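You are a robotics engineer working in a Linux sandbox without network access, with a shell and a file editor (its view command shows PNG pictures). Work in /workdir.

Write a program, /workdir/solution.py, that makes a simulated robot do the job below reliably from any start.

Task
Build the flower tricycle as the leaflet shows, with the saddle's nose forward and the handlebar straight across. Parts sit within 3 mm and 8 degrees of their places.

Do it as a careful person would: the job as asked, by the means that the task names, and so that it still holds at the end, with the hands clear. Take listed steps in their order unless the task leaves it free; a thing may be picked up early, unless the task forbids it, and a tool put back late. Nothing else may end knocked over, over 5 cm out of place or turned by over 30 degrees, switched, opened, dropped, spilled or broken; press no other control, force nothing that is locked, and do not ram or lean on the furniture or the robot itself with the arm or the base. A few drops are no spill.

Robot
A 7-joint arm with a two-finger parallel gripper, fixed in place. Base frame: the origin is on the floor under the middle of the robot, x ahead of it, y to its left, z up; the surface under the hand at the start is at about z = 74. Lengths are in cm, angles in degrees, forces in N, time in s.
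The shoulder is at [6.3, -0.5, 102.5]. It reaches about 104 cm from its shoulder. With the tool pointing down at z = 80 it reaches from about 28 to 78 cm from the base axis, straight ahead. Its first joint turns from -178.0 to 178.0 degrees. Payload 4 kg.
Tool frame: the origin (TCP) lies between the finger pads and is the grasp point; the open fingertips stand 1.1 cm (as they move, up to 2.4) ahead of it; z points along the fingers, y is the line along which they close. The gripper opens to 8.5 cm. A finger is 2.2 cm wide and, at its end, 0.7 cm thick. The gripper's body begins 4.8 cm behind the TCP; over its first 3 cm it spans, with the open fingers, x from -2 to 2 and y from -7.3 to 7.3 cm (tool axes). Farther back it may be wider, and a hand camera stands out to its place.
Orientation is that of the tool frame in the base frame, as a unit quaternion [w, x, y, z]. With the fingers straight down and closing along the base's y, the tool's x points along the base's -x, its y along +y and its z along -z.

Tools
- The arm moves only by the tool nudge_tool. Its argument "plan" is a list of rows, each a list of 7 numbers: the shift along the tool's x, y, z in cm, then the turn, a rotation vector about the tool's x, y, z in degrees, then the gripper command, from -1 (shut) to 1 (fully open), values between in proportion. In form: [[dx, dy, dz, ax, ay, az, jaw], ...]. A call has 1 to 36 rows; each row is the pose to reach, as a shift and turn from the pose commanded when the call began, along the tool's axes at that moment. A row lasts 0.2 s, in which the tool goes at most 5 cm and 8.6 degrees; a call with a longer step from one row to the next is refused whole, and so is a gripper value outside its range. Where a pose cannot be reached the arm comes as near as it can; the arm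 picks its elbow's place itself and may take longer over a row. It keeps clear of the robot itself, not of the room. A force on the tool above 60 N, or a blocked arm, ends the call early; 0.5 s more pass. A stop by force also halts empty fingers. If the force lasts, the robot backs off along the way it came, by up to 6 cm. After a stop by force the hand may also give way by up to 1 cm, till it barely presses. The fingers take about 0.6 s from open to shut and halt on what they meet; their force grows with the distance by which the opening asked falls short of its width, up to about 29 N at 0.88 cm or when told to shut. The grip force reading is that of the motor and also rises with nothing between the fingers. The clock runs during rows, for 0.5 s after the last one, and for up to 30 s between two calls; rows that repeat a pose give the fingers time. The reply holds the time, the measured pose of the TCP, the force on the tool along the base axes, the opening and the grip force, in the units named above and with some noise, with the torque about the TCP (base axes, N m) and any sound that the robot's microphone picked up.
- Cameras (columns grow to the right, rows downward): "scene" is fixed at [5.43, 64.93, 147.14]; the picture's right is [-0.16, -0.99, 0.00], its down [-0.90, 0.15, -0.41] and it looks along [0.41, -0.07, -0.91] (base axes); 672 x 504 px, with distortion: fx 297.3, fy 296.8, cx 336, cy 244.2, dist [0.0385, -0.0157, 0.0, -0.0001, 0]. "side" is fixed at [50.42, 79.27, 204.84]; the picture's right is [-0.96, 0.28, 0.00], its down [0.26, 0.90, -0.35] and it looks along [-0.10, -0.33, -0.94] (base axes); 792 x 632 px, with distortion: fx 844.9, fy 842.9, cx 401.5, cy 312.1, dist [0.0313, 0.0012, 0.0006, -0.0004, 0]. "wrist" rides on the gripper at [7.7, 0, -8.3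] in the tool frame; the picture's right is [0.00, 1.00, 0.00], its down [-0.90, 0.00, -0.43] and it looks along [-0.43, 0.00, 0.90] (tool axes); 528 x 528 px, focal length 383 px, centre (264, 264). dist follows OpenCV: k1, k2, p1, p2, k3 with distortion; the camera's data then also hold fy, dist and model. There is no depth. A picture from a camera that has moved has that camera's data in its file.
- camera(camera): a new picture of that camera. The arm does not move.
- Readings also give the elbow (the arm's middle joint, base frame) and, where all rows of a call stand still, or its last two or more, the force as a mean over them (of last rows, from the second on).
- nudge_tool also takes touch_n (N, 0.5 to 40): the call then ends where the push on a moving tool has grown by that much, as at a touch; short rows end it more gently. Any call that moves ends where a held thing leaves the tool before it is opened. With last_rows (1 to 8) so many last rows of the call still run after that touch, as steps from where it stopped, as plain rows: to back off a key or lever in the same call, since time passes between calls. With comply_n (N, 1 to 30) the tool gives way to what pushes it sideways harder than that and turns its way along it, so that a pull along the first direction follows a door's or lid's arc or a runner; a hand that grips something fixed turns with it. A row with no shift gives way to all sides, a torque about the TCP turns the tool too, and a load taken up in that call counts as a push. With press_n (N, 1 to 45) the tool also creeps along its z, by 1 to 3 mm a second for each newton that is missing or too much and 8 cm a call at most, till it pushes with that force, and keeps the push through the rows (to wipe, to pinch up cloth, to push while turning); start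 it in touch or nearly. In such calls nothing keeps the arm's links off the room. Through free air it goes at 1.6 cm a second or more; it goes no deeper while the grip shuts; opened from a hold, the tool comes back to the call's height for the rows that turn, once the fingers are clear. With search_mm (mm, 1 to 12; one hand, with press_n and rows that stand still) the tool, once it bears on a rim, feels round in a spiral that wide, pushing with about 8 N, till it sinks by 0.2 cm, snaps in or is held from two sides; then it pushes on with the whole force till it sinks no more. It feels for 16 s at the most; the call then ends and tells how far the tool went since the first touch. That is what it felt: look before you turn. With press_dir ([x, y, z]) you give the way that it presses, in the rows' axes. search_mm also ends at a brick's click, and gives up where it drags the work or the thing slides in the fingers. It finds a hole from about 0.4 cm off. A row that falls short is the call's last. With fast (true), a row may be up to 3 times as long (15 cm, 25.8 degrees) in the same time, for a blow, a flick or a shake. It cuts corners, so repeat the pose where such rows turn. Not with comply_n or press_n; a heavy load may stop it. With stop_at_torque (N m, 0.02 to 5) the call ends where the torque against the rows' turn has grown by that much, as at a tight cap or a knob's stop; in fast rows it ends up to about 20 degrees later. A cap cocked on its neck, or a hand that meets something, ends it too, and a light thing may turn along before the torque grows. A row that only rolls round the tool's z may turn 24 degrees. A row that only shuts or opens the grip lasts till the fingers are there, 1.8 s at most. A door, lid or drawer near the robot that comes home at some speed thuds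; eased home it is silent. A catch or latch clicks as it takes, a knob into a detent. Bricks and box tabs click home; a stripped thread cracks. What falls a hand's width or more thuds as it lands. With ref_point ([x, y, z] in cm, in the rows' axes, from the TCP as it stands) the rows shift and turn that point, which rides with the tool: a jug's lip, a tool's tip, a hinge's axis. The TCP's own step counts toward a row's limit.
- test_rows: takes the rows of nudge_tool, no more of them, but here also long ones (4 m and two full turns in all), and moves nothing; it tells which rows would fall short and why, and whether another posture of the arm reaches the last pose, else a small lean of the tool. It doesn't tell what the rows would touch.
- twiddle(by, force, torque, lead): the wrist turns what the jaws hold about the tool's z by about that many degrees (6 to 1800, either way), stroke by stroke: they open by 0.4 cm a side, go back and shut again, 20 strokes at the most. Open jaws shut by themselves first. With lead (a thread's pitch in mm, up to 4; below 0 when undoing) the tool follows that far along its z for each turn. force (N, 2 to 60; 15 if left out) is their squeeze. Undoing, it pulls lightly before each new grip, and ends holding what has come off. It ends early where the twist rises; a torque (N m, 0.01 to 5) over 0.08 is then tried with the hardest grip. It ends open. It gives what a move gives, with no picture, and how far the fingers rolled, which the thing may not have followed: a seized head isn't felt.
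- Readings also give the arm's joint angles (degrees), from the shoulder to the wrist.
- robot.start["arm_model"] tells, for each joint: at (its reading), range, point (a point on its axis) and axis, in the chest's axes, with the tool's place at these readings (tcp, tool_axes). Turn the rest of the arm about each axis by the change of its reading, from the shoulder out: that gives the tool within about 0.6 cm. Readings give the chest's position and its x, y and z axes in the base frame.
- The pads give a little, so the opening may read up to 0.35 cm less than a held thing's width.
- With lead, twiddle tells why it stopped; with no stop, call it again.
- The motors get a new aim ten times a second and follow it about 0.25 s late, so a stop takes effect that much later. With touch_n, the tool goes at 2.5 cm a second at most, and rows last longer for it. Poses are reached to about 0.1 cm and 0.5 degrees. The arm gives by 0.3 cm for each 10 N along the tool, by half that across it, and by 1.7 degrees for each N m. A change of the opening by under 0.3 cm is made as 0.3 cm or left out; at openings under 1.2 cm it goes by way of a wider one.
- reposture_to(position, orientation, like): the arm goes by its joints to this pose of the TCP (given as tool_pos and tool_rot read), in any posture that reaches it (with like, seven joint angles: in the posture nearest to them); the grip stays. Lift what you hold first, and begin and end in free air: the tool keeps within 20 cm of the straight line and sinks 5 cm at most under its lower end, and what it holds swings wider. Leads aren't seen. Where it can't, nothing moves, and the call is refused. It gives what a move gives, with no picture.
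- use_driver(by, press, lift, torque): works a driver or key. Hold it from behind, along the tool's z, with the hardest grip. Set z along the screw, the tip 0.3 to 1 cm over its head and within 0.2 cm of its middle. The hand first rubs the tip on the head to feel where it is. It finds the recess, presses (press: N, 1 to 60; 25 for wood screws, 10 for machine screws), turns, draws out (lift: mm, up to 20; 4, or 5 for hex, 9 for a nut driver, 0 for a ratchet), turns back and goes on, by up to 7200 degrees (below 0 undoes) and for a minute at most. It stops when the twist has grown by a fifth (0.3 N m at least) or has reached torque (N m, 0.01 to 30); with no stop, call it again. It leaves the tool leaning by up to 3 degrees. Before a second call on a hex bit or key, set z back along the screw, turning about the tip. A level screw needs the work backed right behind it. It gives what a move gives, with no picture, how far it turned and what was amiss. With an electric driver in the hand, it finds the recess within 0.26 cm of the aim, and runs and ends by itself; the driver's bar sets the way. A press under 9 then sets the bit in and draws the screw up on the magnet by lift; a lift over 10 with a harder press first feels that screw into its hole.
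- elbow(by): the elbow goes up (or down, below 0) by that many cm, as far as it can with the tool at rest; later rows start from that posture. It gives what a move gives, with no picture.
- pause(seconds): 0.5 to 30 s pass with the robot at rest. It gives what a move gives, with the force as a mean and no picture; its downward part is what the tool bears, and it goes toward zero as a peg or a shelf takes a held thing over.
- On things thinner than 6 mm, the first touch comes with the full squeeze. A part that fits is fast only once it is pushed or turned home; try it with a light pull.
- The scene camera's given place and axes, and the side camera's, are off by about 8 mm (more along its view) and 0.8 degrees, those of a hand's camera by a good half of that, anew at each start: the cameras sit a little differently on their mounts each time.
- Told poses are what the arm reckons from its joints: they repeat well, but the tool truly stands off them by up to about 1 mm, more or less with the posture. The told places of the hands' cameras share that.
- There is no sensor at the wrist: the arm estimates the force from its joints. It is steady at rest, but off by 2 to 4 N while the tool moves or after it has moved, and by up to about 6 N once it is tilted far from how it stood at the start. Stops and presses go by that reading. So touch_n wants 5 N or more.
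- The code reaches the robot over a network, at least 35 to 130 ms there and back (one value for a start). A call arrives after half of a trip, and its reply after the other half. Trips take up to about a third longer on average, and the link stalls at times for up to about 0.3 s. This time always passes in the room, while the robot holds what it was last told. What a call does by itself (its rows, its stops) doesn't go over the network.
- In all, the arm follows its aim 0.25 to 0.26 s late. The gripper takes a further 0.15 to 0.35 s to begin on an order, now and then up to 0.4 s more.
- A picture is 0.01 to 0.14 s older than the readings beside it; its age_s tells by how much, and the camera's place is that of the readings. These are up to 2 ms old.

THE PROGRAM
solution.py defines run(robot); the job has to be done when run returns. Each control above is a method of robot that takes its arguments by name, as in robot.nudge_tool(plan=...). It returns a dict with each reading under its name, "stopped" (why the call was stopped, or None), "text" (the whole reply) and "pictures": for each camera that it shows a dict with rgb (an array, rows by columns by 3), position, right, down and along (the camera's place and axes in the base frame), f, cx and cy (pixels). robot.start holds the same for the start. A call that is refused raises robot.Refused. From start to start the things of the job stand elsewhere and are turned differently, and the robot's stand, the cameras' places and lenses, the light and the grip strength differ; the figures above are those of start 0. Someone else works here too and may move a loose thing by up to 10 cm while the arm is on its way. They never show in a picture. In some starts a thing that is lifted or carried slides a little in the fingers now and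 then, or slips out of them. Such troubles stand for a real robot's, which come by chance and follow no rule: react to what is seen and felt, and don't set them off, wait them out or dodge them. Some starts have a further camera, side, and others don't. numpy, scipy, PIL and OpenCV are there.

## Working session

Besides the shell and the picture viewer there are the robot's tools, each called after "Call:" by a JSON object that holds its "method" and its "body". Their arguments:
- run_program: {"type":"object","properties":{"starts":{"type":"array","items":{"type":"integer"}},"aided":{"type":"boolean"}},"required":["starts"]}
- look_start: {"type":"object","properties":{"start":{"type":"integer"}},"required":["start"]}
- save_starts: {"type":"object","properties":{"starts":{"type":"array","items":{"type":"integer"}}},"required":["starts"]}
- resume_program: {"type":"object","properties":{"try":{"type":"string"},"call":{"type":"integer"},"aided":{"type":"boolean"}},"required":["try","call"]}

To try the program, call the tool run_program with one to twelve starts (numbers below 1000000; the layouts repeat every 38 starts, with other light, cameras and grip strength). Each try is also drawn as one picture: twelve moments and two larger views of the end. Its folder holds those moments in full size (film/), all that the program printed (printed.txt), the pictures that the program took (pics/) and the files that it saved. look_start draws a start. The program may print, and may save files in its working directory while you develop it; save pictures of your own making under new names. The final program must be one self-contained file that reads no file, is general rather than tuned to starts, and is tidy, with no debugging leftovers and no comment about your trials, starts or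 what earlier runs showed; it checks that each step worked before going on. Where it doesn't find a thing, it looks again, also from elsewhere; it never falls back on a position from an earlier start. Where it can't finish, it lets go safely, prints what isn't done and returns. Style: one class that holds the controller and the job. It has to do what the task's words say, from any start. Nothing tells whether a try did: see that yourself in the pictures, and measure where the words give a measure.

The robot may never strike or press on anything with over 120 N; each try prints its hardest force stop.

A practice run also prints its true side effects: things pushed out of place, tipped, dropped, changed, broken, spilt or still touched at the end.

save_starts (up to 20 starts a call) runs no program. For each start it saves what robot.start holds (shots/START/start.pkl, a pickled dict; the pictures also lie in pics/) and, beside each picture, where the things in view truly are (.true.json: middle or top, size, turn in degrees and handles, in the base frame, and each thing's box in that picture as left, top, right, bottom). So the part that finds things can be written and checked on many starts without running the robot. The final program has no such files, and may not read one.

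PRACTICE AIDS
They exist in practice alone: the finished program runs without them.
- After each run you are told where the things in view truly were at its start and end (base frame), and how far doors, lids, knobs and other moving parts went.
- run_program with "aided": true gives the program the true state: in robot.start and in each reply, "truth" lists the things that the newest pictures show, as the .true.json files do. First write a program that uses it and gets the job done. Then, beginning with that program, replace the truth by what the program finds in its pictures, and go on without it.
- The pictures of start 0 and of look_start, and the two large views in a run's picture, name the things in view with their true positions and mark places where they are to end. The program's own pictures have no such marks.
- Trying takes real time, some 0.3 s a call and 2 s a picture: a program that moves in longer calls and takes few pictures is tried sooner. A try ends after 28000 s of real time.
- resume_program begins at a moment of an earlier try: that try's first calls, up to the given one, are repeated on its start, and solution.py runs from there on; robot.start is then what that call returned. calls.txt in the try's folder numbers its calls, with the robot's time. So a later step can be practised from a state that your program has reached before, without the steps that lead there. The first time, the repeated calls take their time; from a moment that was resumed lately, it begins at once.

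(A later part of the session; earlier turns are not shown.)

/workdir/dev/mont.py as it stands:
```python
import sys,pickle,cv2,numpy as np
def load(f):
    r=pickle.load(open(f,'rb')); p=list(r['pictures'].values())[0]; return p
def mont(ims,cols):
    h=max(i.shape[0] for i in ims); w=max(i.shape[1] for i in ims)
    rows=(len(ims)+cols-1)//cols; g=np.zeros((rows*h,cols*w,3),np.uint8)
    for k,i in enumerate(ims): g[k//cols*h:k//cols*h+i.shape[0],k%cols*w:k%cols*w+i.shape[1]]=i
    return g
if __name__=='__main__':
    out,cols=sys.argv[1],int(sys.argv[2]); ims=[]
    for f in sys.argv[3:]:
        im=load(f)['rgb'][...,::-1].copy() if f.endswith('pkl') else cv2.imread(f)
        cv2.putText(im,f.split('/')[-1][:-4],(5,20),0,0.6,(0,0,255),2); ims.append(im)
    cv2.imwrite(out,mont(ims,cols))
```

```bash
cd /workdir; sed -n 720,1200p dev/job.py
```

```text
    def choose(self, slot):
        """The best plan for a slot's part: straight to its seat, or first to where it can be taken better; or None."""
        def begun(part):
            return part is self.held or not self.held and (part is self.parking.part or part is self.tried)

        best, loose = None, self.loose_parts(slot.kind)
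        for parts in list(filter(begun, loose)), [] if self.held else list(itertools.filterfalse(begun, loose)):
            if best is None and not (self.held and self.held.misses > 1):
                best = self.best_plan(parts, self.routes_to(slot), 25.0)
            for part in parts if best is None or best.cost > AWKWARD else ():
                best = self.plan(part, self.aside_of(part), best.cost if best else 50.0) or best
            if best:
                break
        return best

    def plan_shove(self, part):
        """Where the shut fingers come down and where they end, to push a part out of a tight spot; or None."""
        own, cloud, boxes = apply(part.pose, part.body.cloud), self.obstacles(part), swept(hand_boxes(0, 0), -5 * Z)
        middle, floor, best = own.mean(0), max(own[:, 2].min(), self.table), (np.inf, None)
        around = cKDTree(cloud[cloud[:, 2] > floor + 0.3])
        for way, yaw, tilt, side in itertools.product(range(0, 360, 15), range(0, 360, 90), (0, -30, 30), (0, -0.7, 0.7)):
            push, tool = heading(way), pose(rotation=axes_from(-Z, heading(way + yaw)) @ turn(Y * tilt))
            place = middle + side * heading(way + 90) - fingertip(0) * tool[:3, 2]
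            tool = shifted(tool, [*place[:2], floor + 0.25 - height_of(tool, 0)])
            back = next(by for by in itertools.count(1, 0.25) if room_for(boxes, shifted(tool, -by * push), own).min() > 0.3)
            first, last = shifted(tool, -back * push), shifted(tool, (SHOVE - back) * push)
            cost = 3 * abs(side) + crowding(cloud, [(boxes, between(first, last, share)) for share in np.linspace(0, 1, 5)])
            end = middle + SHOVE * push
            if cost < np.inf and self.inside_table(end) > min(8, self.inside_table(middle)):
                room = 2 * min(around.query(own[::4] + SHOVE * push)[0].min(), 4) + min(around.query(end + 6 * Z)[0], 8)
                cost += self.posture_cost(self.way_to_grasp(first)) + 0.2 * abs(np.linalg.norm(end[:2]) - 54) - room
                best = (cost, (first, last)) if cost < best[0] else best
        return best[1]

    def nearer_places(self, frame):
        """If a seat lies at the end of the arm's reach, the free places nearer by to which the frame can slide."""
        mouths = np.array([apply(frame.pose, slot.seat[:3, 3] - slot.way * (slot.stroke + 0.35))
                           for slot in self.steps if slot.kind == 'wheel' and not slot.part] or [frame.pose[:3, 3]])
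        wrists = mouths + Z * (self.arm.hand + 3.3) - self.arm.shoulder
        farthest = max(wrists, key=np.linalg.norm)
        if np.linalg.norm(farthest) < self.arm.upper + self.arm.fore - 1.5:
            return None
        around = cKDTree(self.obstacles(frame, *[slot.part for slot in self.slots]))
        goals, costs = [], []
        for length, way in itertools.product((4.4, 3.0, 1.8), range(-45, 46, 15)):
            shift = -length * heading(bearing(farthest) + way)
            room = min(around.query(apply(frame.pose, frame.body.cloud) + shift * share)[0].min() for share in (0.5, 1))
            goals.append(shifted(frame.pose, shift))
            costs.append(2 * (4.4 + shift @ unit(farthest)) + 15 * max(0, 1 - room))
        return SimpleNamespace(slot=None, goals=np.array(goals), costs=np.array(costs), way=-Z, stroke=0, known={})

    # ------------------------------------------------------------ handling

    def come_to(self, stops):
        """Takes the hand to the first of the poses, in a posture in which it can go on to the others."""
        posture = best_posture(self.arm, stops)
        try:
            if posture is None:
                raise Stuck('a pose is out of reach')
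            self.travel(stops[0], posture[1][0])
        except Stuck:
            self.spurned.append(stops[-1])
            raise

    def carry_to(self, stops):
        """Brings the held part near its seat: slowly and low where it can, else by the joints and high up."""
        posture = best_posture(self.arm, stops)
        path = posture and self.low_way(stops[1], posture[1][1])
        if path:
            for leg in np.array_split(path, 1 + int(sum(gap(A, B)[1] for A, B in zip(path, path[1:])) / 40)):
                stopped = self.move(*leg, pace=1.8)
                self.check_held()
                if stopped:
                    break
                self.lift_elbow()
            if (np.array(gap(self.tool, path[-1])) < (0.6, 3)).all():
                return
        self.come_to(stops)

    def close_in(self, plan):
        """Brings the open fingers round the part, picture by picture."""
        part, grasp, width, views = plan.part, plan.grasp, plan.width, []
        part.pose = plan.lying
        self.come_to(self.way_to_grasp(part.pose @ grasp))
        if self.width < OPEN - 0.5:
            self.set_jaws(OPEN)
        for near in (False, True):
            if near:
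                self.opening = min(width + SPARE, OPEN)
                self.glide(self.way_to_grasp(part.pose @ grasp)[1])
            views.append(self.look())
            self.keep_track(views[-1], part)
            earlier = part.pose
            if not (self.slot_of(part) and self.locate_mounted(self.slot_of(part), views)):
                self.unmount(part)
                self.locate(part, views)
            rolled = (part.pose - earlier)[:3, 3] * [1, 1, 0]
            if near and part.kind == 'pin' and 0.25 < np.linalg.norm(rolled) < 1.5 and self.in_the_open(part):
                part.pose = shifted(part.pose, 1.2 * rolled)
            distance, swing = gap(part.pose, plan.lying)
            if (distance > 3 + 2 * near or swing > 20 or height_of(part.pose @ grasp, width) < self.table
                    or self.crowding_at_grasp(part.body, part.pose, grasp, width, self.obstacles(part), SLACK) == np.inf):
                raise Stuck(f'the {part.kind} lies otherwise than planned for')
        _, near, tool = self.way_to_grasp(part.pose @ grasp)
        if gap(self.tool, near)[0] > 0.3:
            self.glide(near)
        if self.move(tool, pace=0.5, touch_n=9) and gap(self.tool, tool)[0] > 0.3:
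            self.spurned.append(tool)
            self.move(near)
            raise Stuck(f'the fingers met something on their way to the {part.kind}')

    def grip(self, plan):
        """Closes the fingers on the part where a last picture shows it."""
        part, grasp, width = plan.part, plan.grasp, plan.width
        self.close_in(plan)
        seen = self.judge(part.body, part.pose, [self.look()], (0.1, 0.1, 0.03, 1, 1, 2), self.others(part), (8, 5, 3, 2, 2))
        if seen.colour < 0.12:
            self.back_out(part, width)
            raise Stuck(f'the {part.kind} is no longer between the fingers')
        part.pose = seen.pose
        aside = (part.pose @ grasp - self.tool)[:3, 3] * [1, 1, 0]
        if np.linalg.norm(aside) > 0.25:
            self.move(shifted(self.aim, aside), pace=0.5)
        off = difference(part.body, inverse(self.tool) @ part.pose, inverse(grasp))
        self.set_jaws(width - (SOFT_BITE if part.body.soft else BITE))
        if part.body.soft and self.squeeze < 9:
            self.set_jaws(self.opening - 0.3)
        if abs(self.width - width + 0.1) > 0.45:
            self.spurned.append(self.tool)
            self.back_out(part, width)
            raise Stuck(f'the fingers did not close on the {part.kind}')
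        part.first_grip = part.grip = shifted(turned(part.body, inverse(grasp), off[4] * Y), off[:3] * [1, 0, 1])
        self.held, part.width, part.misses = part, width, 0

    def back_out(self, part, width):
        self.set_jaws(width + SPARE)
        self.move(self.aim @ pose((0, 0, -5)))
        part.lost = not self.slot_of(part)

    def unmount(self, part):
        if self.slot_of(part):
            self.slot_of(part).part = None

    def take(self, plan):
        self.tried, plan.part.doubtful = plan.part, not self.slot_of(plan.part)
        self.grip(plan)
        plan.part.doubtful = False
        self.unmount(plan.part)
        self.glide(shifted(self.aim, 3 * Z), pace=0.8)

    def let_go(self):
        """Opens the fingers a little and draws them back."""
        part = self.held
        self.set_jaws(part.width + LET_GO)
        self.held = None
        self.set_pose(part, self.tool @ part.grip)
        self.move(self.aim @ pose((0, 0, -5)), pace=1.2)

    def put_down(self, plan):
        part = self.held
        self.carry_to(self.way_to_seat(plan.goal @ plan.grasp, plan.target))
        view = self.look()
        self.keep_track(view)
        self.measure_grip([view])
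        _, before, mouth, tool = self.way_to_seat(plan.goal @ inverse(part.grip), plan.target)
        if not self.lines_clear([self.tool, before], 0.5):
            raise Stuck('the free place was taken')
        self.glide(before, mouth)
        self.move(tool, pace=0.2, touch_n=7)
        self.let_go()

    def sight(self, plan, views):
        """Takes a picture, and gives the way to the seat for the frame and the grip as they now are."""
        part, slot, planned = self.held, plan.target.slot, plan.goal @ plan.grasp
        views.append(self.look())
        self.locate(self.frame, views, apply(self.frame.pose, slot.seat[:3, 3]))
        self.measure_grip(views)
        home = self.nearest_seat(slot, planned @ part.grip) @ inverse(part.grip)
        distance, swing = gap(home, planned)
        if distance > 3 or swing > 20:
            raise Stuck('the frame or the grip is not as planned for')
        return self.way_to_seat(home, self.seat_of(slot))

    def insert(self, plan):
        """Brings the held part to the mouth of its seat, picture by picture, and pushes it home."""
        part, slot, views = self.held, plan.target.slot, []
        self.carry_to(self.way_to_seat(plan.goal @ plan.grasp, plan.target))
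        for stop in (1, 2, 2):
            stops = self.sight(plan, views)
            if stop == 1:
                self.keep_track(views[-1], self.frame)
            if (height_of(stops[-1], part.width) < self.table or
                    self.crowding_at_seat(stops[-1], part.width, self.seat_of(slot), self.obstacles(), SLACK) == np.inf):
                raise Stuck('the hand has no room at the seat')
            self.glide(stops[stop], pace=2.0)
        self.push_home(plan, stops[-1])

    def feel_for(self, home, slot):
        """Touches down on a spiral of spots round the mouth of an upright seat, till the peg goes in."""
        spacing = 0.09 if slot.kind == 'pin' else 0.15
        for k in range(1, 13):
            self.check_held()
            if self.tool[2, 3] - home[2, 3] < slot.stroke - 0.7:
                return
            spot = shifted(home, heading(137.5 * k + 50 * slot.misses) * spacing * math.sqrt(k))
            above = shifted(spot, Z * (slot.stroke + 0.4))
            self.move(shifted(self.aim, Z * (above - self.aim)[2, 3]), above, pace=0.5)
            self.move(shifted(spot, -0.25 * Z), pace=0.3, touch_n=7)

    def push_home(self, plan, home):
        """Pushes the held part in and lets go once a picture shows it home; else draws it out again.

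        A level push can shove the frame along without being felt, so it is checked on the way. What jams near the
        end of one is let go, so that it settles in its holes and can be taken anew."""
        part, slot = self.held, plan.target.slot
        way, level, slot.part, slot.checked = self.seat_of(slot).way, not slot.upright, part, False
        aside = turn(way * 137 * slot.misses) @ Z * 0.12 * (level and slot.misses > 1)

        def short():
            return float((home - self.tool)[:3, 3] @ way)

        try:
            for left in [slot.stroke - 1.7] * (level and short() > 3) + [0] * (2 - level):
                self.move(shifted(home, way * ((0.05 if level else 0.25) - left) + aside * bool(left)), pace=0.3, touch_n=8)
                if slot.misses and not level and short() > slot.stroke - 0.4:
                    self.feel_for(home, slot)
                self.check_held()
                home = self.sight(plan, [])[-1]
                if short() < 0.2 or short() > left + 0.6:
                    break
            if short() > (2.0 if level else 0.45) or gap(shifted(self.tool, way * short()), home)[0] > 0.6:
                slot.misses, part.misses = slot.misses + 1, part.misses + 1
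                raise Stuck(f'the {part.kind} did not go in')
        except Stuck:
            if self.held:
                slot.part = None
                self.move(shifted(self.aim, -way * max(slot.stroke + 0.8 + level - short(), 0.5)), pace=0.8)
            raise
        self.let_go()
        self.inspect([slot], [self.look()])

    def reseat(self, slot):
        """Takes hold of a part that doesn't sit right in its slot, and pushes it home again."""
        part, target = slot.part, self.seat_of(slot)
        target.goals = self.nearest_seat(slot, levelled(part.body, part.pose))[None]
        plan = self.plan(part, target, 25.0)
        if plan is None:
            raise Stuck(f'there is no room to take the {part.kind} again')
        self.grip(plan)
        self.push_home(plan, self.sight(plan, [])[-1])

    def lower_and_let_go(self):
        lowest = min(height_of(self.aim, self.held.width), self.load_at(self.aim)[:, 2].min())
        self.move(shifted(self.aim, Z * (self.table + 0.1 - lowest)), pace=0.5, touch_n=7)
        self.let_go()

    def put_away(self):
        """Frees the hand of a part for which there is no plan, on a bare spot of the table."""
        spot = self.free_spot(self.held)
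        for yaw in (0, 60, -60):
            with contextlib.suppress(Stuck):
                self.travel(self.raised(pose(spot, axes_from(-Z, heading(bearing(spot) + yaw)))))
                self.lower_and_let_go()
            if not self.held:
                return
        raise Stuck('the hand found no place for what it holds')

    def shove(self, part):
        """Pushes a part that can't be gripped where it lies out into the open."""
        ends = self.plan_shove(part)
        if ends is None:
            raise Unavailable(f'the {part.kind} lies out of reach')
        (first, last), (high, near, _) = ends, self.way_to_grasp(ends[0])
        self.come_to([high, near, first])
        self.spurned.append(first)
        self.set_jaws(0)
        self.glide(near)
        if not self.move(first, pace=0.5, touch_n=9) or gap(self.tool, first)[0] < 0.5:
            self.move(last, pace=0.4, touch_n=9)
        part.pose, part.doubtful = shifted(part.pose, (self.tool - first)[:3, 3] * [1, 1, 0]), True
        self.move(self.aim @ pose((0, 0, -5)))

    def draw_frame_closer(self):
        target = self.nearer_places(self.frame)
        plan = target and self.plan(self.frame, target, 15.0)
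        if plan:
            self.grip(plan)
            self.move(shifted(self.tool, (plan.goal - plan.lying)[:3, 3]), pace=0.4)
            self.let_go()

    # ------------------------------------------------------------ the steps

    def fetch(self, slot):
        """Takes up a part for the slot, and gives the plan for it; a part that can't be taken is pushed free."""
        for part in self.loose_parts(slot.kind):
            if part.doubtful:
                self.examine(part)
        self.draw_frame_closer()
        plan, parts = self.choose(slot), self.loose_parts(slot.kind)
        if plan:
            self.take(plan)
            return self.plan(self.held, plan.target, 50.0) or self.plan(self.held, self.aside_of(self.held), 50.0)
        if not parts:
            raise Unavailable(f'no {slot.kind} was found')
        self.examine(parts[0])
        if not parts[0].lost and self.choose(slot) is None:
            self.shove(parts[0])
        return None

    def advance(self, slot):
        """Does the next thing that brings the slot's part nearer to its seat."""
        self.recover([slot.kind, 'frame'])
        if slot.part:
            self.inspect([slot])
            if slot.part and not self.sits_right(slot):
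                self.reseat(slot)
            return
        if self.held and self.held.kind != slot.kind:
            self.put_away()
        plan = self.choose(slot) if self.held else self.fetch(slot)
        if plan and plan.target.slot:
            self.insert(plan)
        elif plan:
            self.put_down(plan)
        elif self.held:
            self.put_away()

    def fill(self, slot):
        """Does one step of the leaflet; tells whether it worked."""
        patience = 18
        while patience > 0 and not self.sits_right(slot):
            try:
                self.advance(slot)
            except Stuck as trouble:
                print(f'{slot.name}: {trouble}')
                patience -= 5 * isinstance(trouble, Unavailable)
            patience -= 1
        return self.sits_right(slot)

    def build(self):
        """Builds the tricycle, checks it, and says what isn't done."""
        try:
            self.survey()
            for _ in range(3):
                if not all(self.fill(slot) for slot in self.steps):
                    break
                self.inspect(self.steps)
                if all(self.sits_right(slot) for slot in self.steps):
                    break
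        except (Stuck, self.robot.Refused) as trouble:
            print(f'Stopped: {trouble}')
        if self.held:
            try:
                self.put_away()
            except Stuck:
                self.lower_and_let_go()
        self.rise()
        undone = [slot.name for slot in self.steps if not self.sits_right(slot)]
        print('Not done: ' + ', '.join(undone) if undone else 'The tricycle is built.')
```

```bash
cd /workdir; cat dev/vision.py
```

```text
# ---------------------------------------------------------------- what the pictures show

RAGGED = 0.1  # how far the petals stand off a rose's smooth shape


def tones_of(rgb):
    """Each pixel as the logarithms of red over green, blue over green, and green."""
    red, green, blue = np.log(cv2.GaussianBlur(rgb.astype(np.float32), (0, 0), 0.6) + 10).transpose(2, 0, 1)
    return np.dstack([red - green, blue - green, green])


def table_tones(rgb):
    """The tones of the pixels that have the table's pale green."""
    tones = tones_of(rgb)[::4, ::4].reshape(-1, 3)
    greenness = -(tones[:, 0] + tones[:, 1]) / 2
    return tones[(greenness > 0.04) & (greenness < 0.13) & (np.abs(tones[:, 0] - tones[:, 1]) < 0.17) & (tones[:, 2] > 4.4)]


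def colour_maps(rgb, table_tone):
    """For each colour, how well each pixel fits it, from 0 to 255 (no other colour fits better)."""
    tones = tones_of(rgb) - np.float32(table_tone)
    misfit = {}
    for name, mean, (a, b, c, d, e, f) in PALETTE:
        whitened = cv2.transform(tones - np.float32(mean), np.float32([[a, b, c], [0, d, e], [0, 0, f]]))
        value = cv2.transform(whitened * whitened, np.full((1, 3), 0.5)) - math.log(a * d * f)
        misfit[name] = np.minimum(misfit.get(name, value), value)
    least = np.minimum.reduce([*misfit.values(), np.full(rgb.shape[:2], ODD_COLOUR, np.float32)])
    maps = {name: (255 * np.exp((least - value) / 2.5)).astype(np.uint8) for name, value in misfit.items()}
    grey = cv2.GaussianBlur(tones[..., 2], (0, 0), 1.0)
    busy = cv2.blur((grey < cv2.dilate(grey, np.ones((5, 5))) - 0.12).astype(np.float32), (41, 41))
    light = cv2.blur(np.float32(maps['white'] > 100), (41, 41))
    maps['print'] = np.uint8((busy > 0.12) & (light > 0.3) & (cv2.blur(maps['table'], (5, 5)) < 200)) * 255
    return maps


def camera_pose(picture):
    left, _, right = np.linalg.svd(np.column_stack([picture['right'], picture['down'], picture['along']]))
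    return pose(picture['position'], left @ right)


def view_of(picture, table_tone):
    """A picture of the hand's camera, made ready for measuring."""
    rgb = picture['rgb']
    return SimpleNamespace(rgb=rgb, soft=cv2.GaussianBlur(rgb.astype(np.float32), (0, 0), 0.7), focal=picture['f'],
                           centre=np.array([picture['cx'], picture['cy']]) - 0.5, colours=colour_maps(rgb, table_tone),
                           camera=camera_pose(picture), blockers=[], free=np.ones(rgb.shape[:2], np.uint8))


def pixels_of(view, points):
    seen = apply(inverse(view.camera), points)
    return seen[..., :2] / np.maximum(seen[..., 2:], 1e-3) * view.focal + view.centre


def ray_of(view, pixel):
    return view.camera[:3, :3] @ unit([*((pixel - view.centre) / view.focal), 1])


def cover(view, things):
    """Where the view is free of these (shape, pose) pairs."""
    free = np.ones(view.rgb.shape[:2], np.uint8)
    for body, T in things:
        for piece in body.pieces:
            points = apply(T, piece.quads[:, :4].reshape(-1, 3))
            points = points[(points - view.camera[:3, 3]) @ view.camera[:3, 2] > 1.5]
            if len(points):
                cv2.fillConvexPoly(free, cv2.convexHull(pixels_of(view, points).round().astype(np.int32)), 0)
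    return free


def unblocked(view, points, others, margin):
    clear = np.ones(len(points), bool)
    for body, T in [*view.blockers, *others]:
        back = inverse(T)
        clear[clear] = ~hidden(body, apply(back, points[clear]), apply(back, view.camera[:3, 3]), -margin)
    return clear


def skin_seen(body, T, view):
    """The points of the skin that face the camera unhidden, the area in pixels that each covers, and its colour."""
    skin, eye = body.skin, apply(inverse(T), view.camera[:3, 3])
    to_eye = eye - skin.points
    far = np.linalg.norm(to_eye, axis=1)
    areas = (to_eye * skin.normals).sum(1) / far ** 3 * skin.area * view.focal ** 2
    shown = areas > 0
    shown[shown] = ~hidden(body, skin.points[shown], eye)
    return apply(T, skin.points[shown]), areas[shown], skin.colours[shown]


def colour_fits(view, points, colours):
    """How well the picture has these colours at the points [..., point, 3], and which of them are in view."""
    pixels = pixels_of(view, points)
    shown = inside(view, pixels, 0)
    columns, rows = np.moveaxis(np.where(shown[..., None], pixels + 0.5, 0).astype(int), -1, 0)
    fits = np.zeros(shown.shape)
    for colour in set(colours):
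        own = colours == colour
        fits[..., own] = view.colours[colour][rows[..., own], columns[..., own]] / 255
    return fits, shown & (view.free[rows, columns] > 0)


def likeness(body, T, view, others=()):
    """The share of the shape that the view shows, and the share of that which has the right colours."""
    points, areas, colours = skin_seen(body, T, view)
    fits, shown = colour_fits(view, points, colours)
    shown[shown] = unblocked(view, points[shown], others, -0.05)
    return (areas @ shown) / max(areas.sum(), 1e-6), (areas @ (shown * fits)) / max(areas @ shown, 1e-6)


def evidence(body, T, views, shifts):
    """For each shift of the pose, the pixels that speak for the shape less those that speak against it."""
    total = np.zeros(len(shifts))
    for view in views:
        points, areas, colours = skin_seen(body, T, view)
        fits, shown = colour_fits(view, points + shifts[:, None], colours)
        to_middle = apply(T, body.middle) - view.camera[:3, 3]
        total += (shown * (fits - 0.4)) @ areas * (to_middle @ to_middle) / np.square(to_middle + shifts).sum(1)
    return total


def turned(body, T, vector):
    """The pose turned about the shape's middle."""
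    middle = apply(T, body.middle)
    return pose(middle, vector) @ shifted(T, -middle)


def lattice(count, first=X, second=Y):
    steps = range(-count, count + 1)
    return np.array([a * first + b * second for a in steps for b in steps])


def climb(body, T, views, step, swing, plane=(X, Y)):
    """Slides and turns a pose in a plane to where the colours fit best: (evidence, pose)."""
    grid = lattice(2, *plane)
    for _ in range(3):
        turns = [turned(body, T, np.cross(*plane) * by) for by in (0, -swing, swing)]
        scores = np.array([evidence(body, A, views, grid * step) for A in turns])
        k, shift = np.unravel_index(scores.argmax(), scores.shape)
        T, step, swing = shifted(turns[k], grid[shift] * step), step / 2, swing / 2
    return scores.max(), T


def patches_of(view, colours, free, scale):
    """The pixels of each patch of these colours; scale is in pixels to the cm."""
    mask = np.uint8(np.maximum.reduce([view.colours[c] for c in colours]) > 200) * free
    mask = cv2.morphologyEx(mask, cv2.MORPH_OPEN, np.ones((3, 3)))
    mask = cv2.morphologyEx(mask, cv2.MORPH_CLOSE, np.ones((int(scale / 8) * 2 + 3,) * 2))
    count, labels = cv2.connectedComponents(mask)
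    return [np.argwhere(labels == k)[:, ::-1] for k in range(1, count)]


def middles_of(pixels, count):
    """The middles of so many equal shares of a patch, cut across its length."""
    length = np.linalg.eigh(np.cov(pixels.T))[1][:, -1]
    return [share.mean(0) for share in np.array_split(pixels[(pixels @ length).argsort()], count)]


def on_level(view, pixel, height):
    """Where the pixel's ray comes down to this height."""
    ray, eye = ray_of(view, pixel), view.camera[:3, 3]
    return eye + ray * (height - eye[2]) / min(ray[2], -0.05)


def match(body, floors, view, pixel, views, wide=2):
    """The poses that fit best for a shape whose key colours show at this pixel, with their rests."""
    step = body.radius / 9
    grid = lattice(wide) * step
    found = []
    for rest in body.rests:
        tried = []
        for floor in floors:
            for yaw in rest.yaws:
                T = pose(Z * floor, Z * yaw) @ rest.pose
                T = shifted(T, on_level(view, pixel, T[2, 3]) - T[:3, 3])
                points, areas, colours = skin_seen(body, T, view)
                weights = areas * (np.isin(colours, body.keys) + 1e-3)
                key = weights @ points / weights.sum()
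                T = shifted(T, on_level(view, pixel, key[2]) - key)
                scores = evidence(body, T, views, grid)
                tried.append((scores.max(), shifted(T, grid[scores.argmax()]), rest))
        found += sorted(tried, key=lambda f: -f[0])[:2]
    found = sorted(found, key=lambda f: -f[0])[:6]
    found = sorted([(*climb(body, T, views, step / 2, 8), rest) for _, T, rest in found], key=lambda f: -f[0])
    return [(T, rest) for score, T, rest in found[:4] if score > max(0.7 * found[0][0], 0)]


def match_tumbled(body, floor, pixel, views):
    """The poses that fit best for a part that may lie any way and at any height; the pixel is of the last view."""
    key = body.skin.points[np.isin(body.skin.colours, body.keys)].mean(0)
    places = np.array([on_level(views[-1], pixel, floor + height) for height in np.arange(0.5, 15, 0.4)])
    scores = sum(evidence(body, pose(-R @ key, R), views, places) for R in (np.eye(3), turn(90 * X), turn(90 * Y)))
    if scores.max() < 0:
        return []
    grid, tried = np.mgrid[-1:2, -1:2, -1:2].reshape(3, -1).T * body.radius / 6, []
    for k, spin in itertools.product(range(90), [0] if body.round else range(0, 360 // len(body.alike), 30)):
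        R = turn(Z * 137.5 * k) @ turn(Y * math.degrees(math.acos(1 - (k + 0.5) / 45))) @ turn(Z * spin)
        T = pose(places[scores.argmax()] - R @ key, R)
        nearby = evidence(body, T, views, grid)
        tried.append((nearby.max(), shifted(T, grid[nearby.argmax()])))
    found = sorted(tried, key=lambda f: -f[0])[:8]
    for plane in ((X, Y), (Y, Z), (Z, X)):
        found = [climb(body, T, views, body.radius / 16, 8, plane) for _, T in found]
    return [T for _, T in sorted(found, key=lambda f: -f[0])[:5]]


def edge_offsets(view, pixels, normals, colours, outer, reach):
    """How far along each normal the picture has the edge, and how clear it is there.

    The normals point away from the shape; at its outline (outer) the shape's colour has to end at the edge."""
    steps = np.arange(-reach - 2.5, reach + 2.51, 0.5)
    lines = pixels[:, None] + steps[:, None] * normals[:, None]
    along = normals[:, None, ::-1] * [1, -1]
    profile = sum(sample(view.soft, lines + k * along) for k in (-1, 0, 1)) / 3
    slope = np.linalg.norm(profile[:, 6:-4] - profile[:, 4:-6], axis=2)
    own = np.ones(lines.shape[:2])
    for colour in set(colours) & set(view.colours):
        own[colours == colour] = sample(view.colours[colour], lines[colours == colour]) / 255
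    within, without = (own[:, :-10] + own[:, 2:-8]) / 2, (own[:, 10:] + own[:, 8:-2]) / 2
    plausible = np.where(outer[:, None], (0.15 + within) * (1.3 - without), 0.6 * (0.15 + np.maximum(within, without)))
    steps = steps[5:-5]
    merit = np.sqrt(slope) * plausible * np.exp(-0.5 * (steps / (0.8 * reach)) ** 2)
    merit = np.where((slope[:, 1:-1] >= slope[:, 2:]) & (slope[:, 1:-1] > slope[:, :-2]), merit[:, 1:-1], 0)
    k, line = merit.argmax(1) + 1, np.arange(len(merit))
    before, peak, after = slope[line, k - 1], slope[line, k], slope[line, k + 1]
    offsets = steps[k] + 0.25 * np.clip((before - after) / np.minimum(before - 2 * peak + after, -1e-6), -2, 2)
    return offsets, np.clip((peak - 3) / 9, 0, 1) * np.clip(2 * plausible[line, k], 0, 1) * (merit.max(1) > 0)


def edge_rows(body, T, view, reach, others):
    """For points on the shape's edges: their places, how a small move shifts them, their offsets, clearness and scatter."""
    eye = view.camera[:3, 3]
    size = body.radius * view.focal / np.linalg.norm(apply(T, body.middle) - eye)
    edge, outer, points, outward = outline_of(body, apply(inverse(T), eye), np.clip(size / 25, 1.5, 4) / view.focal)
    points, outward = apply(T, points), outward @ T[:3, :3].T
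    pixels, depths = pixels_of(view, points), (points - eye) @ view.camera[:3, 2]
    shown = inside(view, pixels, reach + 3) & (depths > 3)
    shown[shown] = unblocked(view, points[shown], others, 0.06)
    if not shown.any():
        return np.zeros((0, 3)), np.zeros((0, 6)), np.zeros(0), np.zeros(0), np.zeros(0)
    edge, outer, points, outward, pixels, depths = (a[shown] for a in (edge, outer, points, outward, pixels, depths))
    across = outward @ view.camera[:3, :2]
    offsets, weights = edge_offsets(view, pixels, unit(across), body.edge_colours[edge], outer, reach)
    pull = outward * (view.focal / depths / np.linalg.norm(across, axis=1))[:, None]
    rows = np.hstack([pull, np.radians(np.cross(points - apply(T, body.middle), pull))])
    return points, rows, offsets, weights, np.where(body.edge_colours[edge] == 'rose', np.maximum(1, RAGGED * view.focal / depths), 1)


def difference(body, A, B):
    """The shift of the shape's middle and the turn that lead from pose B to pose A."""
    return np.concatenate([apply(A, body.middle) - apply(B, body.middle), turn_of(A[:3, :3] @ B[:3, :3].T)])


def fit(body, guess, views, spread, reaches, others=(), focus=None, expected=None):
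    """Moves a pose till the shape's edges lie on those of the views.

    spread tells how far the pose may be from the expected one (three shifts, three turns, or their covariance).
    Edges near the point focus count most. Gives the pose, its covariance, and how many edge points were found
    (support) as a share of those in view (agreement)."""
    prior = np.linalg.inv(np.diag(np.square(spread)) if np.ndim(spread) == 1 else spread)
    expected, T = guess if expected is None else expected, guess
    for reach in reaches:
        found = [edge_rows(body, T, view, reach, others) for view in views]
        points, rows, offsets, clear, scatter = map(np.concatenate, zip(*found))
        rows, offsets = rows / scatter[:, None], offsets / scatter
        base = clear / 4 if focus is None else clear / 4 / (1 + (np.linalg.norm(points - focus, axis=1) / 5) ** 2)
        stray, move = difference(body, T, expected), np.zeros(6)
        for width in (1, 0.5, 0.3, 0.2, 0.2):
            weights = base / (1 + ((offsets - rows @ move) / max(0.6, reach * width)) ** 2) ** 2
            information = rows.T @ (rows * weights[:, None]) + prior
            move = np.linalg.solve(information, rows.T @ (weights * offsets) - prior @ stray)
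        T = shifted(turned(body, T, move[3:]), move[:3])
    support = clear @ np.exp(-0.5 * (offsets - rows @ move) ** 2)
    return SimpleNamespace(pose=T, covariance=np.linalg.inv(information), support=support,
                           agreement=support / max(len(clear), 1))


def best_agreeing(body, fits, view, others=()):
    """The first of the fits that suits the newest view about as well as the last one, made on that view alone."""
    alone = [fit(body, f.pose, [view], (1e-3,) * 6, (2,), others).agreement for f in fits]
    return next(f for f, agreement in zip(fits, alone) if agreement >= 0.85 * alone[-1])


def find_strips(view, opening):
    """Where the camera sees the fingers' light strips: [(place in its own frame, place in the tool frame)]."""
    strips, tip, bare = strip_shape(opening), fingertip(opening), altered(view, blockers=[])
    marks = [(y, z, dy, 0) for y, dy in ((0.19, -1), (0.7, 1)) for z in (1.5, 2.0, 2.5, 3.0, 3.5)]
    marks += [(y, 3.76, 0, 1) for y in (0.3, 0.45, 0.6)]
    pairs = np.array([(1.1, side * (opening / 2 + y + out * dy), tip - z - out * dz)
                      for side in (-1, 1) for y, z, dy, dz in marks for out in (-0.09, 0.09)])
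    shifts = np.mgrid[-1.3:1.3:0.08, -1:1:0.07, -1.6:1.6:0.1].reshape(3, -1).T
    light = sample(np.log(view.soft.mean(2) + 10), pixels_of(view, pairs + shifts[:, None]))
    contrast = np.clip(light[:, ::2] - light[:, 1::2], -0.3, 0.3).mean(1) - light[:, ::2].std(1)
    seen = max([fit(strips, pose(shifts[k]), [bare], (1, 1, 1, 0.5, 0.5, 0.7), (4, 3, 2, 2)) for k in contrast.argsort()[-4:]],
               key=lambda f: f.agreement)
    places = [strips.middle + side * 2.5 * Y for side in (-1, 1)]
    return [(apply(inverse(view.camera) @ seen.pose, p), p) for p in places if seen.agreement > 0.6]
```

```bash
cd /workdir; cat dev/plan.py; cat dev/lab.py; cat dev/wrap.py
```

```text
# ---------------------------------------------------------------- grasps

STAND = [(16, z) for z in range(72, 93, 2)] + [(12, 94), (9, 97)]  # radii and heights of the robot's own stand
SPARE = 1.1  # how much wider than the part the jaws stand as they go round it


def levelled(body, T):
    """For a round part, the same pose spun about its axis so that its y is level."""
    if not body.round or abs(T[2, 2]) > 0.99:
        return T
    return pose(T[:3, 3], axes_from(T[:3, 2], Z))


@functools.cache
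def hand_corners(width):
    corners = corners_of(hand_boxes(width, min(width + SPARE, 8.5)))
    corners = corners[ConvexHull(corners).vertices]
    return np.column_stack([corners, np.ones(len(corners))])


def height_of(tools, width):
    """The height of the hand's lowest point, for tool poses [..., 4, 4]."""
    return (tools[..., 2, :] @ hand_corners(width).T).min(-1)


def tilt_cost(tools, width, table):
    """The cost of the hand's tilt, more where the camera gets low; endless where the hand would touch the table."""
    tilt = np.degrees(np.arccos(np.clip(-tools[..., 2, 2], -1, 1)))
    cost = (tilt / 45) ** 2 + (np.maximum(0, -tools[..., 2, 0] - 0.55) / 0.2) ** 2
    return np.where((height_of(tools, width) > table + 0.1) & (tilt < 96), cost, np.inf)


def carrying_cost(start, tools):
    """The cost of how far the hand has to go and to turn from one pose to each of the others."""
    turning = (3 - (tools[:, :3, :3] * start[:3, :3]).sum((1, 2))) / 4
    return 0.6 * turning + np.linalg.norm(tools[:, :3, 3] - start[:3, 3], axis=1) / 60


def blindness(grasp, length):
    """The cost of a grasp in which the camera looks down the part's axis, so that its head hides the peg."""
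    return 6 * np.clip((48 - angle(apply(grasp, CAMERA_PLACE) + length * Z, Z)) / 25, 0, 1)


def pinches_of(body, T):
    """Grips on the outermost points of a part that lies at T, or of its head; they serve only to move it aside."""
    grips = []
    for points, way in itertools.product((body.corners, body.corners[body.corners[:, 2] > 0.72]), range(0, 180, 10)):
        closing = heading(way) @ T[:3, :3]
        along = points @ closing
        ends = np.array([points[np.abs(along - end) < 0.03].mean(0) for end in (along.min(), along.max())])
        skew = angle(ends[1] - ends[0], closing)
        if skew < 25 and np.ptp(along) < 7.5:
            grips.append(SimpleNamespace(middle=ends.mean(0), closing=closing, width=round(np.ptp(along), 1),
                                         patch=ends - ends.mean(0), cost=7 + skew / 5, floors=()))
    return grips


def grasps_of(body, T, table, pinches):
    """The ways to take a part that lies at T: [(cost, tool pose in the part's frame, width)], cheapest first."""
    found = []
    down = -T[2, :3]
    for grip in body.grips + (pinches_of(body, T) if pinches else []):
        if abs(grip.closing @ down) > 0.6:
            continue
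        steepest = unit(down - grip.closing * (grip.closing @ down))
        tip = fingertip(grip.width)
        for closing, swing in itertools.product((grip.closing, -grip.closing), np.arange(-75, 76, 7.5)):
            along = turn(closing * swing) @ steepest
            axes = np.column_stack([np.cross(closing, along), closing, along])
            offsets = np.array([(x, 0, depth - tip) for x in np.arange(-3, 4) * 0.28 for depth in (0.35, 0.7, 1.1)])
            tools = np.tile(pose(rotation=axes), (len(offsets), 1, 1))
            tools[:, :3, 3] = grip.middle + offsets @ axes.T
            for level, height in [(T, table), *grip.floors]:
                lacking = np.maximum(height + 0.22 - height_of(level @ tools, grip.width), 0)
                offsets[:, 2] -= lacking / max(-level[2, :3] @ along, 0.1)
                tools[:, :3, 3] = grip.middle + offsets @ axes.T
            patch = grip.patch @ axes - offsets[:, None]
            inset = np.minimum(1.1 - np.abs(patch[..., 0]), tip - patch[..., 2])
            covered = np.clip(inset / 0.4 + 0.2, 0, 1).mean(1)
            costs = grip.cost + 6 * (1 - covered) + 0.6 * np.abs(offsets[:, 0]) + tilt_cost(T @ tools, grip.width, table)
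            found += [(costs[k], tools[k], grip.width) for k in np.unique(offsets.round(2), True, axis=0)[1]
                      if covered[k] > 0.3 and np.isfinite(costs[k])]
    return sorted(found, key=lambda f: f[0])


def swept(boxes, by):
    """Boxes that hold these ones all along a shift."""
    return boxes + np.array([np.minimum(by, 0), np.maximum(by, 0)])


def room_for(boxes, T, cloud):
    """The distance from each of the hand's boxes to the cloud, as far as it is under 2.5 cm."""
    local = T[:3, :3].T @ cloud.T - (T[:3, 3] @ T[:3, :3])[:, None]
    distances = []
    for group in (boxes[:FINGER_BOXES], boxes[FINGER_BOXES:]):
        near = ((local > group[:, 0].min(0)[:, None] - 2.5) & (local < group[:, 1].max(0)[:, None] + 2.5)).all(0)
        points = local[:, near]
        outside = np.maximum(np.maximum(group[:, 0, :, None] - points, points - group[:, 1, :, None]), 0)
        distances.append(np.sqrt((outside ** 2).sum(1).min(1, initial=2.5 ** 2)))
    return np.concatenate(distances)


def crowding(cloud, placings, slack=0.0):
    """The cost of how close the hand comes to the cloud in these (boxes, pose) pairs; the fingers may come closest."""
    cost = 0.0
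    for boxes, T in placings:
        distances = room_for(boxes, T, cloud) + slack
        fingers, body = distances[:FINGER_BOXES].min() - 0.12, distances[FINGER_BOXES:].min() - 0.5
        if min(fingers, body) < 0:
            return np.inf
        cost = max(cost, 5 * max(0, 1 - min(fingers, body) / 0.6) ** 2 + 1 - body / 2)
    return cost


def cells_of(points):
    """Where points lie on a map of the room with cells of half a cm."""
    return tuple(np.clip(2 * points[:, :2] + 256, 0, 511).astype(int).T)


def relief_of(cloud, table):
    """The map of how high things stand, each made 1.5 cm wider all round."""
    heights = np.full((512, 512), table)
    np.maximum.at(heights, cells_of(cloud), cloud[:, 2])
    return cv2.dilate(heights, cv2.getStructuringElement(cv2.MORPH_ELLIPSE, (7, 7)))


def points_in(boxes):
    return np.vstack([np.stack(np.meshgrid(*[np.linspace(a, b, 2 + int((b - a) / 1.2)) for a, b in zip(*box)]), -1).reshape(-1, 3)
                      for box in boxes])


def add_up(cost, more_costs, limit):
    """The sum of the costs, worked out only as long as it stays under the limit."""
    while cost < limit and (more := next(more_costs, None)) is not None:
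        cost += more
    return cost


def key_of(numbers):
    return (numbers * 20).round().astype(int).tobytes()


def nearest_alike(body, T, near):
    """Of the poses in which a part looks as at T, the one turned least from near."""
    best = min((T @ same for same in body.alike), key=lambda A: gap(A, near)[1])
    return pose(best[:3, 3], axes_from(best[:3, 2], near[:3, 0])) if body.round else best
import pickle,sys,glob,os,time
for _f in ['geo','kin','models','palette','vision','plan','job']:
    if os.path.exists(f'/workdir/dev/{_f}.py'): exec(compile(open(f'/workdir/dev/{_f}.py').read(),_f+'.py','exec'))
sys.path.insert(0,'/workdir/dev')
from mont import mont
from scipy.optimize import least_squares
np.set_printoptions(precision=3,suppress=True,linewidth=160)
KIT=make_kit()
SETS=[0,1,10,12,13,14,16,18,19,25,28]
NAMES={'tricycle frame':'frame','coiled paper wheel':'wheel','red linchpin':'pin','orange paper rose':'rose','black saddle':'saddle','gold handlebar':'handlebar','blue-headed axle':'axle','woven flower holder':'holder','axle rest':'rest','wheel stand':'rack','leaflet':'leaflet','pin block':'block'}
def true_pose(t):
    k=NAMES[t['name']]; c=np.array(t['centre']); y=t['yaw']; b=KIT[k]
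    if k in('frame','rack','block','holder','leaflet'): return k,pose([c[0],c[1],74],Z*y)
    if k=='rest': return k,pose([c[0],c[1],74],Z*(y-90))
    R=turn(Z*y)@turn(X*t['tilt'])
    if k=='saddle' and t['tilt']: return k,None
    if k=='rose' and t['tilt'] not in (0,180): return k,None
    return k,pose(c-R@b.middle,R)
def start_of(s): return pickle.load(open(f'/workdir/shots/{s}/start.pkl','rb'))
def told_mount(s):
    st=start_of(s); return pose([7.7,0,-8.3],(inverse(tool_of(st))@camera_pose(st['pictures']['wrist']))[:3,:3])
def load(f): return pickle.load(open(f,'rb'))
def draw(v,items,scale=2,crop=None,step=2.5,name=None,others=()):
    im=v.rgb[...,::-1]; x0=y0=0
    if crop is not None:
        c=pixels_of(v,apply(items[0][1],items[0][0].middle)); x0,y0=[int(np.clip(k-crop/2,0,528-crop)) for k in c]; im=im[y0:y0+crop,x0:x0+crop]
    im=cv2.resize(np.ascontiguousarray(im),None,fx=scale,fy=scale,interpolation=cv2.INTER_CUBIC)
    for body,T in items:
        e,o,P,_=outline_of(body,apply(inverse(T),v.camera[:3,3]),step/v.focal); P=apply(T,P)
        P=P[(P-v.camera[:3,3])@v.camera[:3,2]>1]
        if len(P): P=P[unblocked(v,P,others,0.06)]
        for u in (pixels_of(v,P)-[x0,y0]+0.5)*scale-0.5:
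            if abs(u).max()<4000: cv2.circle(im,(int(u[0]*16),int(u[1]*16)),10,(255,0,255),-1,cv2.LINE_AA,4)
    if name: cv2.putText(im,name,(5,20),0,0.6,(0,0,255),2)
    return im
def load_set(s,D=np.eye(4),pat='*'):
    fs=sorted(glob.glob(f'/workdir/data/v{s}/{pat}.pkl')); rs=[load(f) for f in fs]
    al=[load(f) for f in sorted(glob.glob(f'/workdir/data/v{s}/s*.pkl'))]
    tone=np.median(np.concatenate([table_tones(r['pictures']['wrist']['rgb']) for r in al]),0); M=told_mount(s); out=[]
    dl=np.mean([r['pictures']['wrist']['position']-apply(tool_of(r['last']),[7.7,0,-8.3]) for r in al],0)
    for f,r in zip(fs,rs):
        v=view_of(r['pictures']['wrist'],tone); v.told=shifted(v.camera,-dl); v.tool=v.told@inverse(M); v.camera=v.told@D; v.opening=r['last']['width']
        v.blockers=[(finger_shape(v.opening),v.tool)]; v.free=cover(v,v.blockers); v.name=f'{s}:'+f.split('/')[-1][:-4]; v.truth=[true_pose(t) for t in r['truth']]; v.raw=r['truth']; v.tone=tone; out.append(v)
    return out
def states(run):
    out=[]
    with open(f'/workdir/runs/{run}/states.pk','rb') as f:
        while True:
            try: out.append(pickle.load(f))
            except EOFError: return out
_B={}
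def restore(st,run):
    s=int(run.split('start')[1])%38
    if s not in _B: _B[s]=TricycleBuilder(SimpleNamespace(start=start_of(s)))
    b=_B[s]
    for k,v in st.items():
        if k not in('n','things','held','slots','truth','picture','png'): setattr(b,k,v)
    b.things=[SimpleNamespace(body=b.kit[t['kind']],**{'doubtful':False,**t}) for t in st['things']]
    b.held=None if st['held'] is None else b.things[st['held']]
    for sl,i in zip(b.slots,st['slots']): sl.part,sl.checked=None if i is None else b.things[i],True
    return b
def shot(st): return {**st['picture'],'rgb':cv2.imdecode(st['png'],1)},st['width']
def at(run,n,back=1):
    S=[s for s in states(run) if s['n']<=n][-back:]; V=[restore(s,run).view_from(*shot(s)) for s in S]; return restore(S[-1],run),V,S[-1]['truth']
def scene(b,v,**k):
    return draw(v,[(t.body,v.tool@t.grip if t is b.held else t.pose) for t in b.things if not t.lost],**k)
def scene(b,v,**k):
    w=SimpleNamespace(**{**vars(v),'blockers':v.blockers[:1]})
    return draw(w,[(t.body,v.tool@t.grip if t is b.held else t.pose) for t in b.things if not t.lost],**k)


# ---------------------------------------------------------------- DEV WRAPPER
import pickle, time, traceback, base64
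RESUME = None
DROPS = 0
NAMES = {'tricycle frame':'frame','coiled paper wheel':'wheel','red linchpin':'pin','orange paper rose':'rose','black saddle':'saddle','gold handlebar':'handlebar','blue-headed axle':'axle','woven flower holder':'holder','axle rest':'rest','wheel stand':'rack','leaflet':'leaflet','pin block':'block'}
LOG = open('log.txt', 'w'); STATES = []
PLAIN = ('t','tool_pos','tool_rot','wrist_force','mean force','ft_torque','width','grasp_force','joint angles','elbow',"joints allow a turn about the tool's z of",'chest position','chest axes')
class Spy:
    drop = None
    def __init__(s, robot): s.r, s.start, s.Refused, s.n, s.t, s.truth, s.last, s.aim = robot, robot.start, robot.Refused, 0, 0, [], robot.start, None
    def __getattr__(s, name):
        def call(**k):
            if s.drop is not None and name == 'nudge_tool':
                P = k['plan']; i = max(0, min(s.drop, len(P) - 3)); s.drop = None
                r = s.r.nudge_tool(plan=P[:i] + [[*p[:6], min(1, p[6] + 0.6)] for p in P[i:i + 4]]); s.n += 1; log('DROP', f2(r['tool_pos']))
                r = dict(s.r.nudge_tool(plan=[[0] * 6 + [P[0][6]]] * 3)); s.n += 1; r['stopped'] = 'drop'; return r
            try: r = getattr(s.r, name)(**k)
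            except s.Refused as e: log('REFUSED', name, str(e)[:200]); raise
            s.n += 1; s.t = r.get('t', s.t)
            if name == 'elbow': log('ELBOW', round(k['by'], 1), np.round(s.last['elbow']), '->', np.round(r['elbow']))
            if name == 'camera': s.truth = r.get('truth', [])
            else:
                s.last = r
                o = {a: np.round(b, 1).tolist() for a, b in k.items() if a not in ('plan', 'position', 'orientation', 'like')}
                e = '' if s.aim is None or name != 'nudge_tool' else 'e' + str(np.round(r['tool_pos'] - s.aim[:3, 3], 2).tolist()).replace(' ', '')
                log('', name[:3], len(k.get('plan', [])), o or '', str(np.round(r['tool_pos'], 2).tolist()).replace(' ', ''), e, 'F' + str(r['wrist_force']).replace(' ', ''), 'w', r['width'], r['grasp_force'], np.round(r['joint angles']).astype(int) if name[:3] == 'rep' else '', *[l.replace('the force on the tool changed by as much as was asked', 'TOUCH').split('; the commanded')[0] for l in r['text'].split('\n') if l.split(':')[0] not in PLAIN])
            return r
        return call
SPY = None
def log(*a):
    LOG.write(f'{SPY.n} {SPY.t:.0f} ' + ' '.join(map(str, a)) + '\n'); LOG.flush()
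def f2(a): return str(np.round(a, 2).tolist()).replace(' ', '')
def err(thing, T=None):
    T = thing.pose if T is None else T; c = apply(T, thing.body.middle); L = [t for t in SPY.truth if NAMES.get(t['name']) == thing.kind]
    if not L: return ''
    t = min(L, key=lambda t: np.linalg.norm(c - t['centre'])); return f"err {f2(c - t['centre'])} tilt {angle(T[:3, 2], Z):.0f}/{t['tilt']}"
def tilt_of(T): return round(angle(T[:3, 2], -Z) * (1 if T[2, 0] >= -0.01 else -1))
class Dev(TricycleBuilder):
    def state(s):
        return dict(n=SPY.n, things=[{k: v for k, v in vars(t).items() if k != 'body'} for t in s.things], held=next((i for i, t in enumerate(s.things) if t is s.held), None),
                    slots=[next((i for i, t in enumerate(s.things) if t is sl.part), None) for sl in s.slots], truth=SPY.truth,
                    **{k: v for k, v in vars(s).items() if k not in ('robot', 'kit', 'steps', 'slots', 'parking', 'things', 'held', 'stand', 'tried')})
    def snapshot(s):
        p, w = super().snapshot(); st = s.state(); st['picture'] = {k: v for k, v in p.items() if k != 'rgb'}; st['png'] = cv2.imencode('.png', p['rgb'])[1]
        with open('states.pk', 'ab') as f: pickle.dump(st, f)
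        log('PICTURE'); return p, w
    def move(s, *stops, **k):
        SPY.aim = stops[-1]; return super().move(*stops, **k)
    def locate(s, thing, views, *a):
        old = thing.pose; super().locate(thing, views, *a); log('locate', thing.kind, len(views), 'moved', f2(difference(thing.body, thing.pose, old)), err(thing))
    def locate_mounted(s, slot, views):
        r = super().locate_mounted(slot, views); p = slot.part; seat = s.nearest_seat(slot, p.pose)
        log('MOUNTED', slot.name, len(views), r, f2(np.r_[s.frame.pose[:3, :3].T @ (p.pose - seat)[:3, 3], gap(p.pose, seat)[1]]), err(p)); return r
    def measure_grip(s, views):
        p = s.held; old = p.grip; super().measure_grip(views); log('grip', p.kind, f2(difference(p.body, p.grip, old)), err(p, views[-1].tool @ p.grip))
    def examine(s, part):
        t = time.process_time(); super().examine(part); log('EXAMINED', part.kind, 'LOST' if part.lost else f2(part.pose[:3, 3]) + ' ' + err(part), 'settled', s.settled(part.body, part.pose) is not None, 'cpu %.0f' % (time.process_time() - t))
    def shove(s, part):
        log('SHOVE', part.kind); super().shove(part)
    def low_way(s, *a):
        t = time.process_time(); p = super().low_way(*a)
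        log('LOW', None if p is None else ' '.join('%.0f' % (s.load_at(T)[:, 2].min() - s.table) for T in p), 'cpu %.1f' % (time.process_time() - t))
        if p and DROPS and not getattr(s.held, 'dropped', 0):
            s.held.dropped = 1; rnd = np.random.default_rng(int(1000 * abs(SPY.start['tool_pos'][0])) + SPY.n)
            if rnd.random() < DROPS * (1.5 if s.held.kind == 'wheel' else 0.6): SPY.drop = int(rnd.uniform(0, 1.3) * len(p))
        return p
    def come_to(s, stops):
        if s.held: log('HIGH')
        super().come_to(stops)
    def advance(s, *a):
        with open('marks.pk', 'ab') as f: pickle.dump(s.state(), f)
        return super().advance(*a)
    def choose(s, slot):
        t = time.process_time(); p = super().choose(slot)
        if p is None: log('PLAN NONE'); return p
        log('PLAN', slot.name, 'to', p.target.slot.name if p.target.slot else 'table', 'cost %.1f' % p.cost, 'w', p.width, tilt_of(p.lying @ p.grasp), tilt_of(p.goal @ p.grasp), 'cpu %.0f' % (time.process_time() - t)); return p
    def survey(s):
        if RESUME:
            st = pickle.loads(base64.b64decode(RESUME)); SPY.n = st['n']
            for k, v in st.items():
                if k not in ('n', 'things', 'held', 'slots', 'truth'): setattr(s, k, v)
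            s.things = [SimpleNamespace(body=s.kit[t['kind']], **{'doubtful': t['lost'], **t}) for t in st['things']]
            s.held = None if st['held'] is None else s.things[st['held']]
            for sl, i in zip(s.slots, st['slots']): sl.part, sl.checked = None if i is None else s.things[i], True
            return
        super().survey(); log('SURVEY table %.2f' % s.table, f2(s.correction[:3, 3]), *[f'{t.kind}:' + ('LOST' if t.lost else str(np.round(apply(t.pose, t.body.middle), 1)) + '%.0f' % angle(t.pose[:3, 2], Z)) for t in s.things])
_print = print
def print(*a): log('PRINT', *a); _print(SPY.n, *a)
def run(robot):
    global SPY
    SPY = Spy(robot); np.set_printoptions(suppress=True, linewidth=200)
    if RESUME: SPY.start = pickle.loads(base64.b64decode(START))
    try: Dev(SPY).build()
    except Exception: log(traceback.format_exc()); _print(traceback.format_exc()[-500:])
    log('END cpu %.0f' % time.process_time())
```

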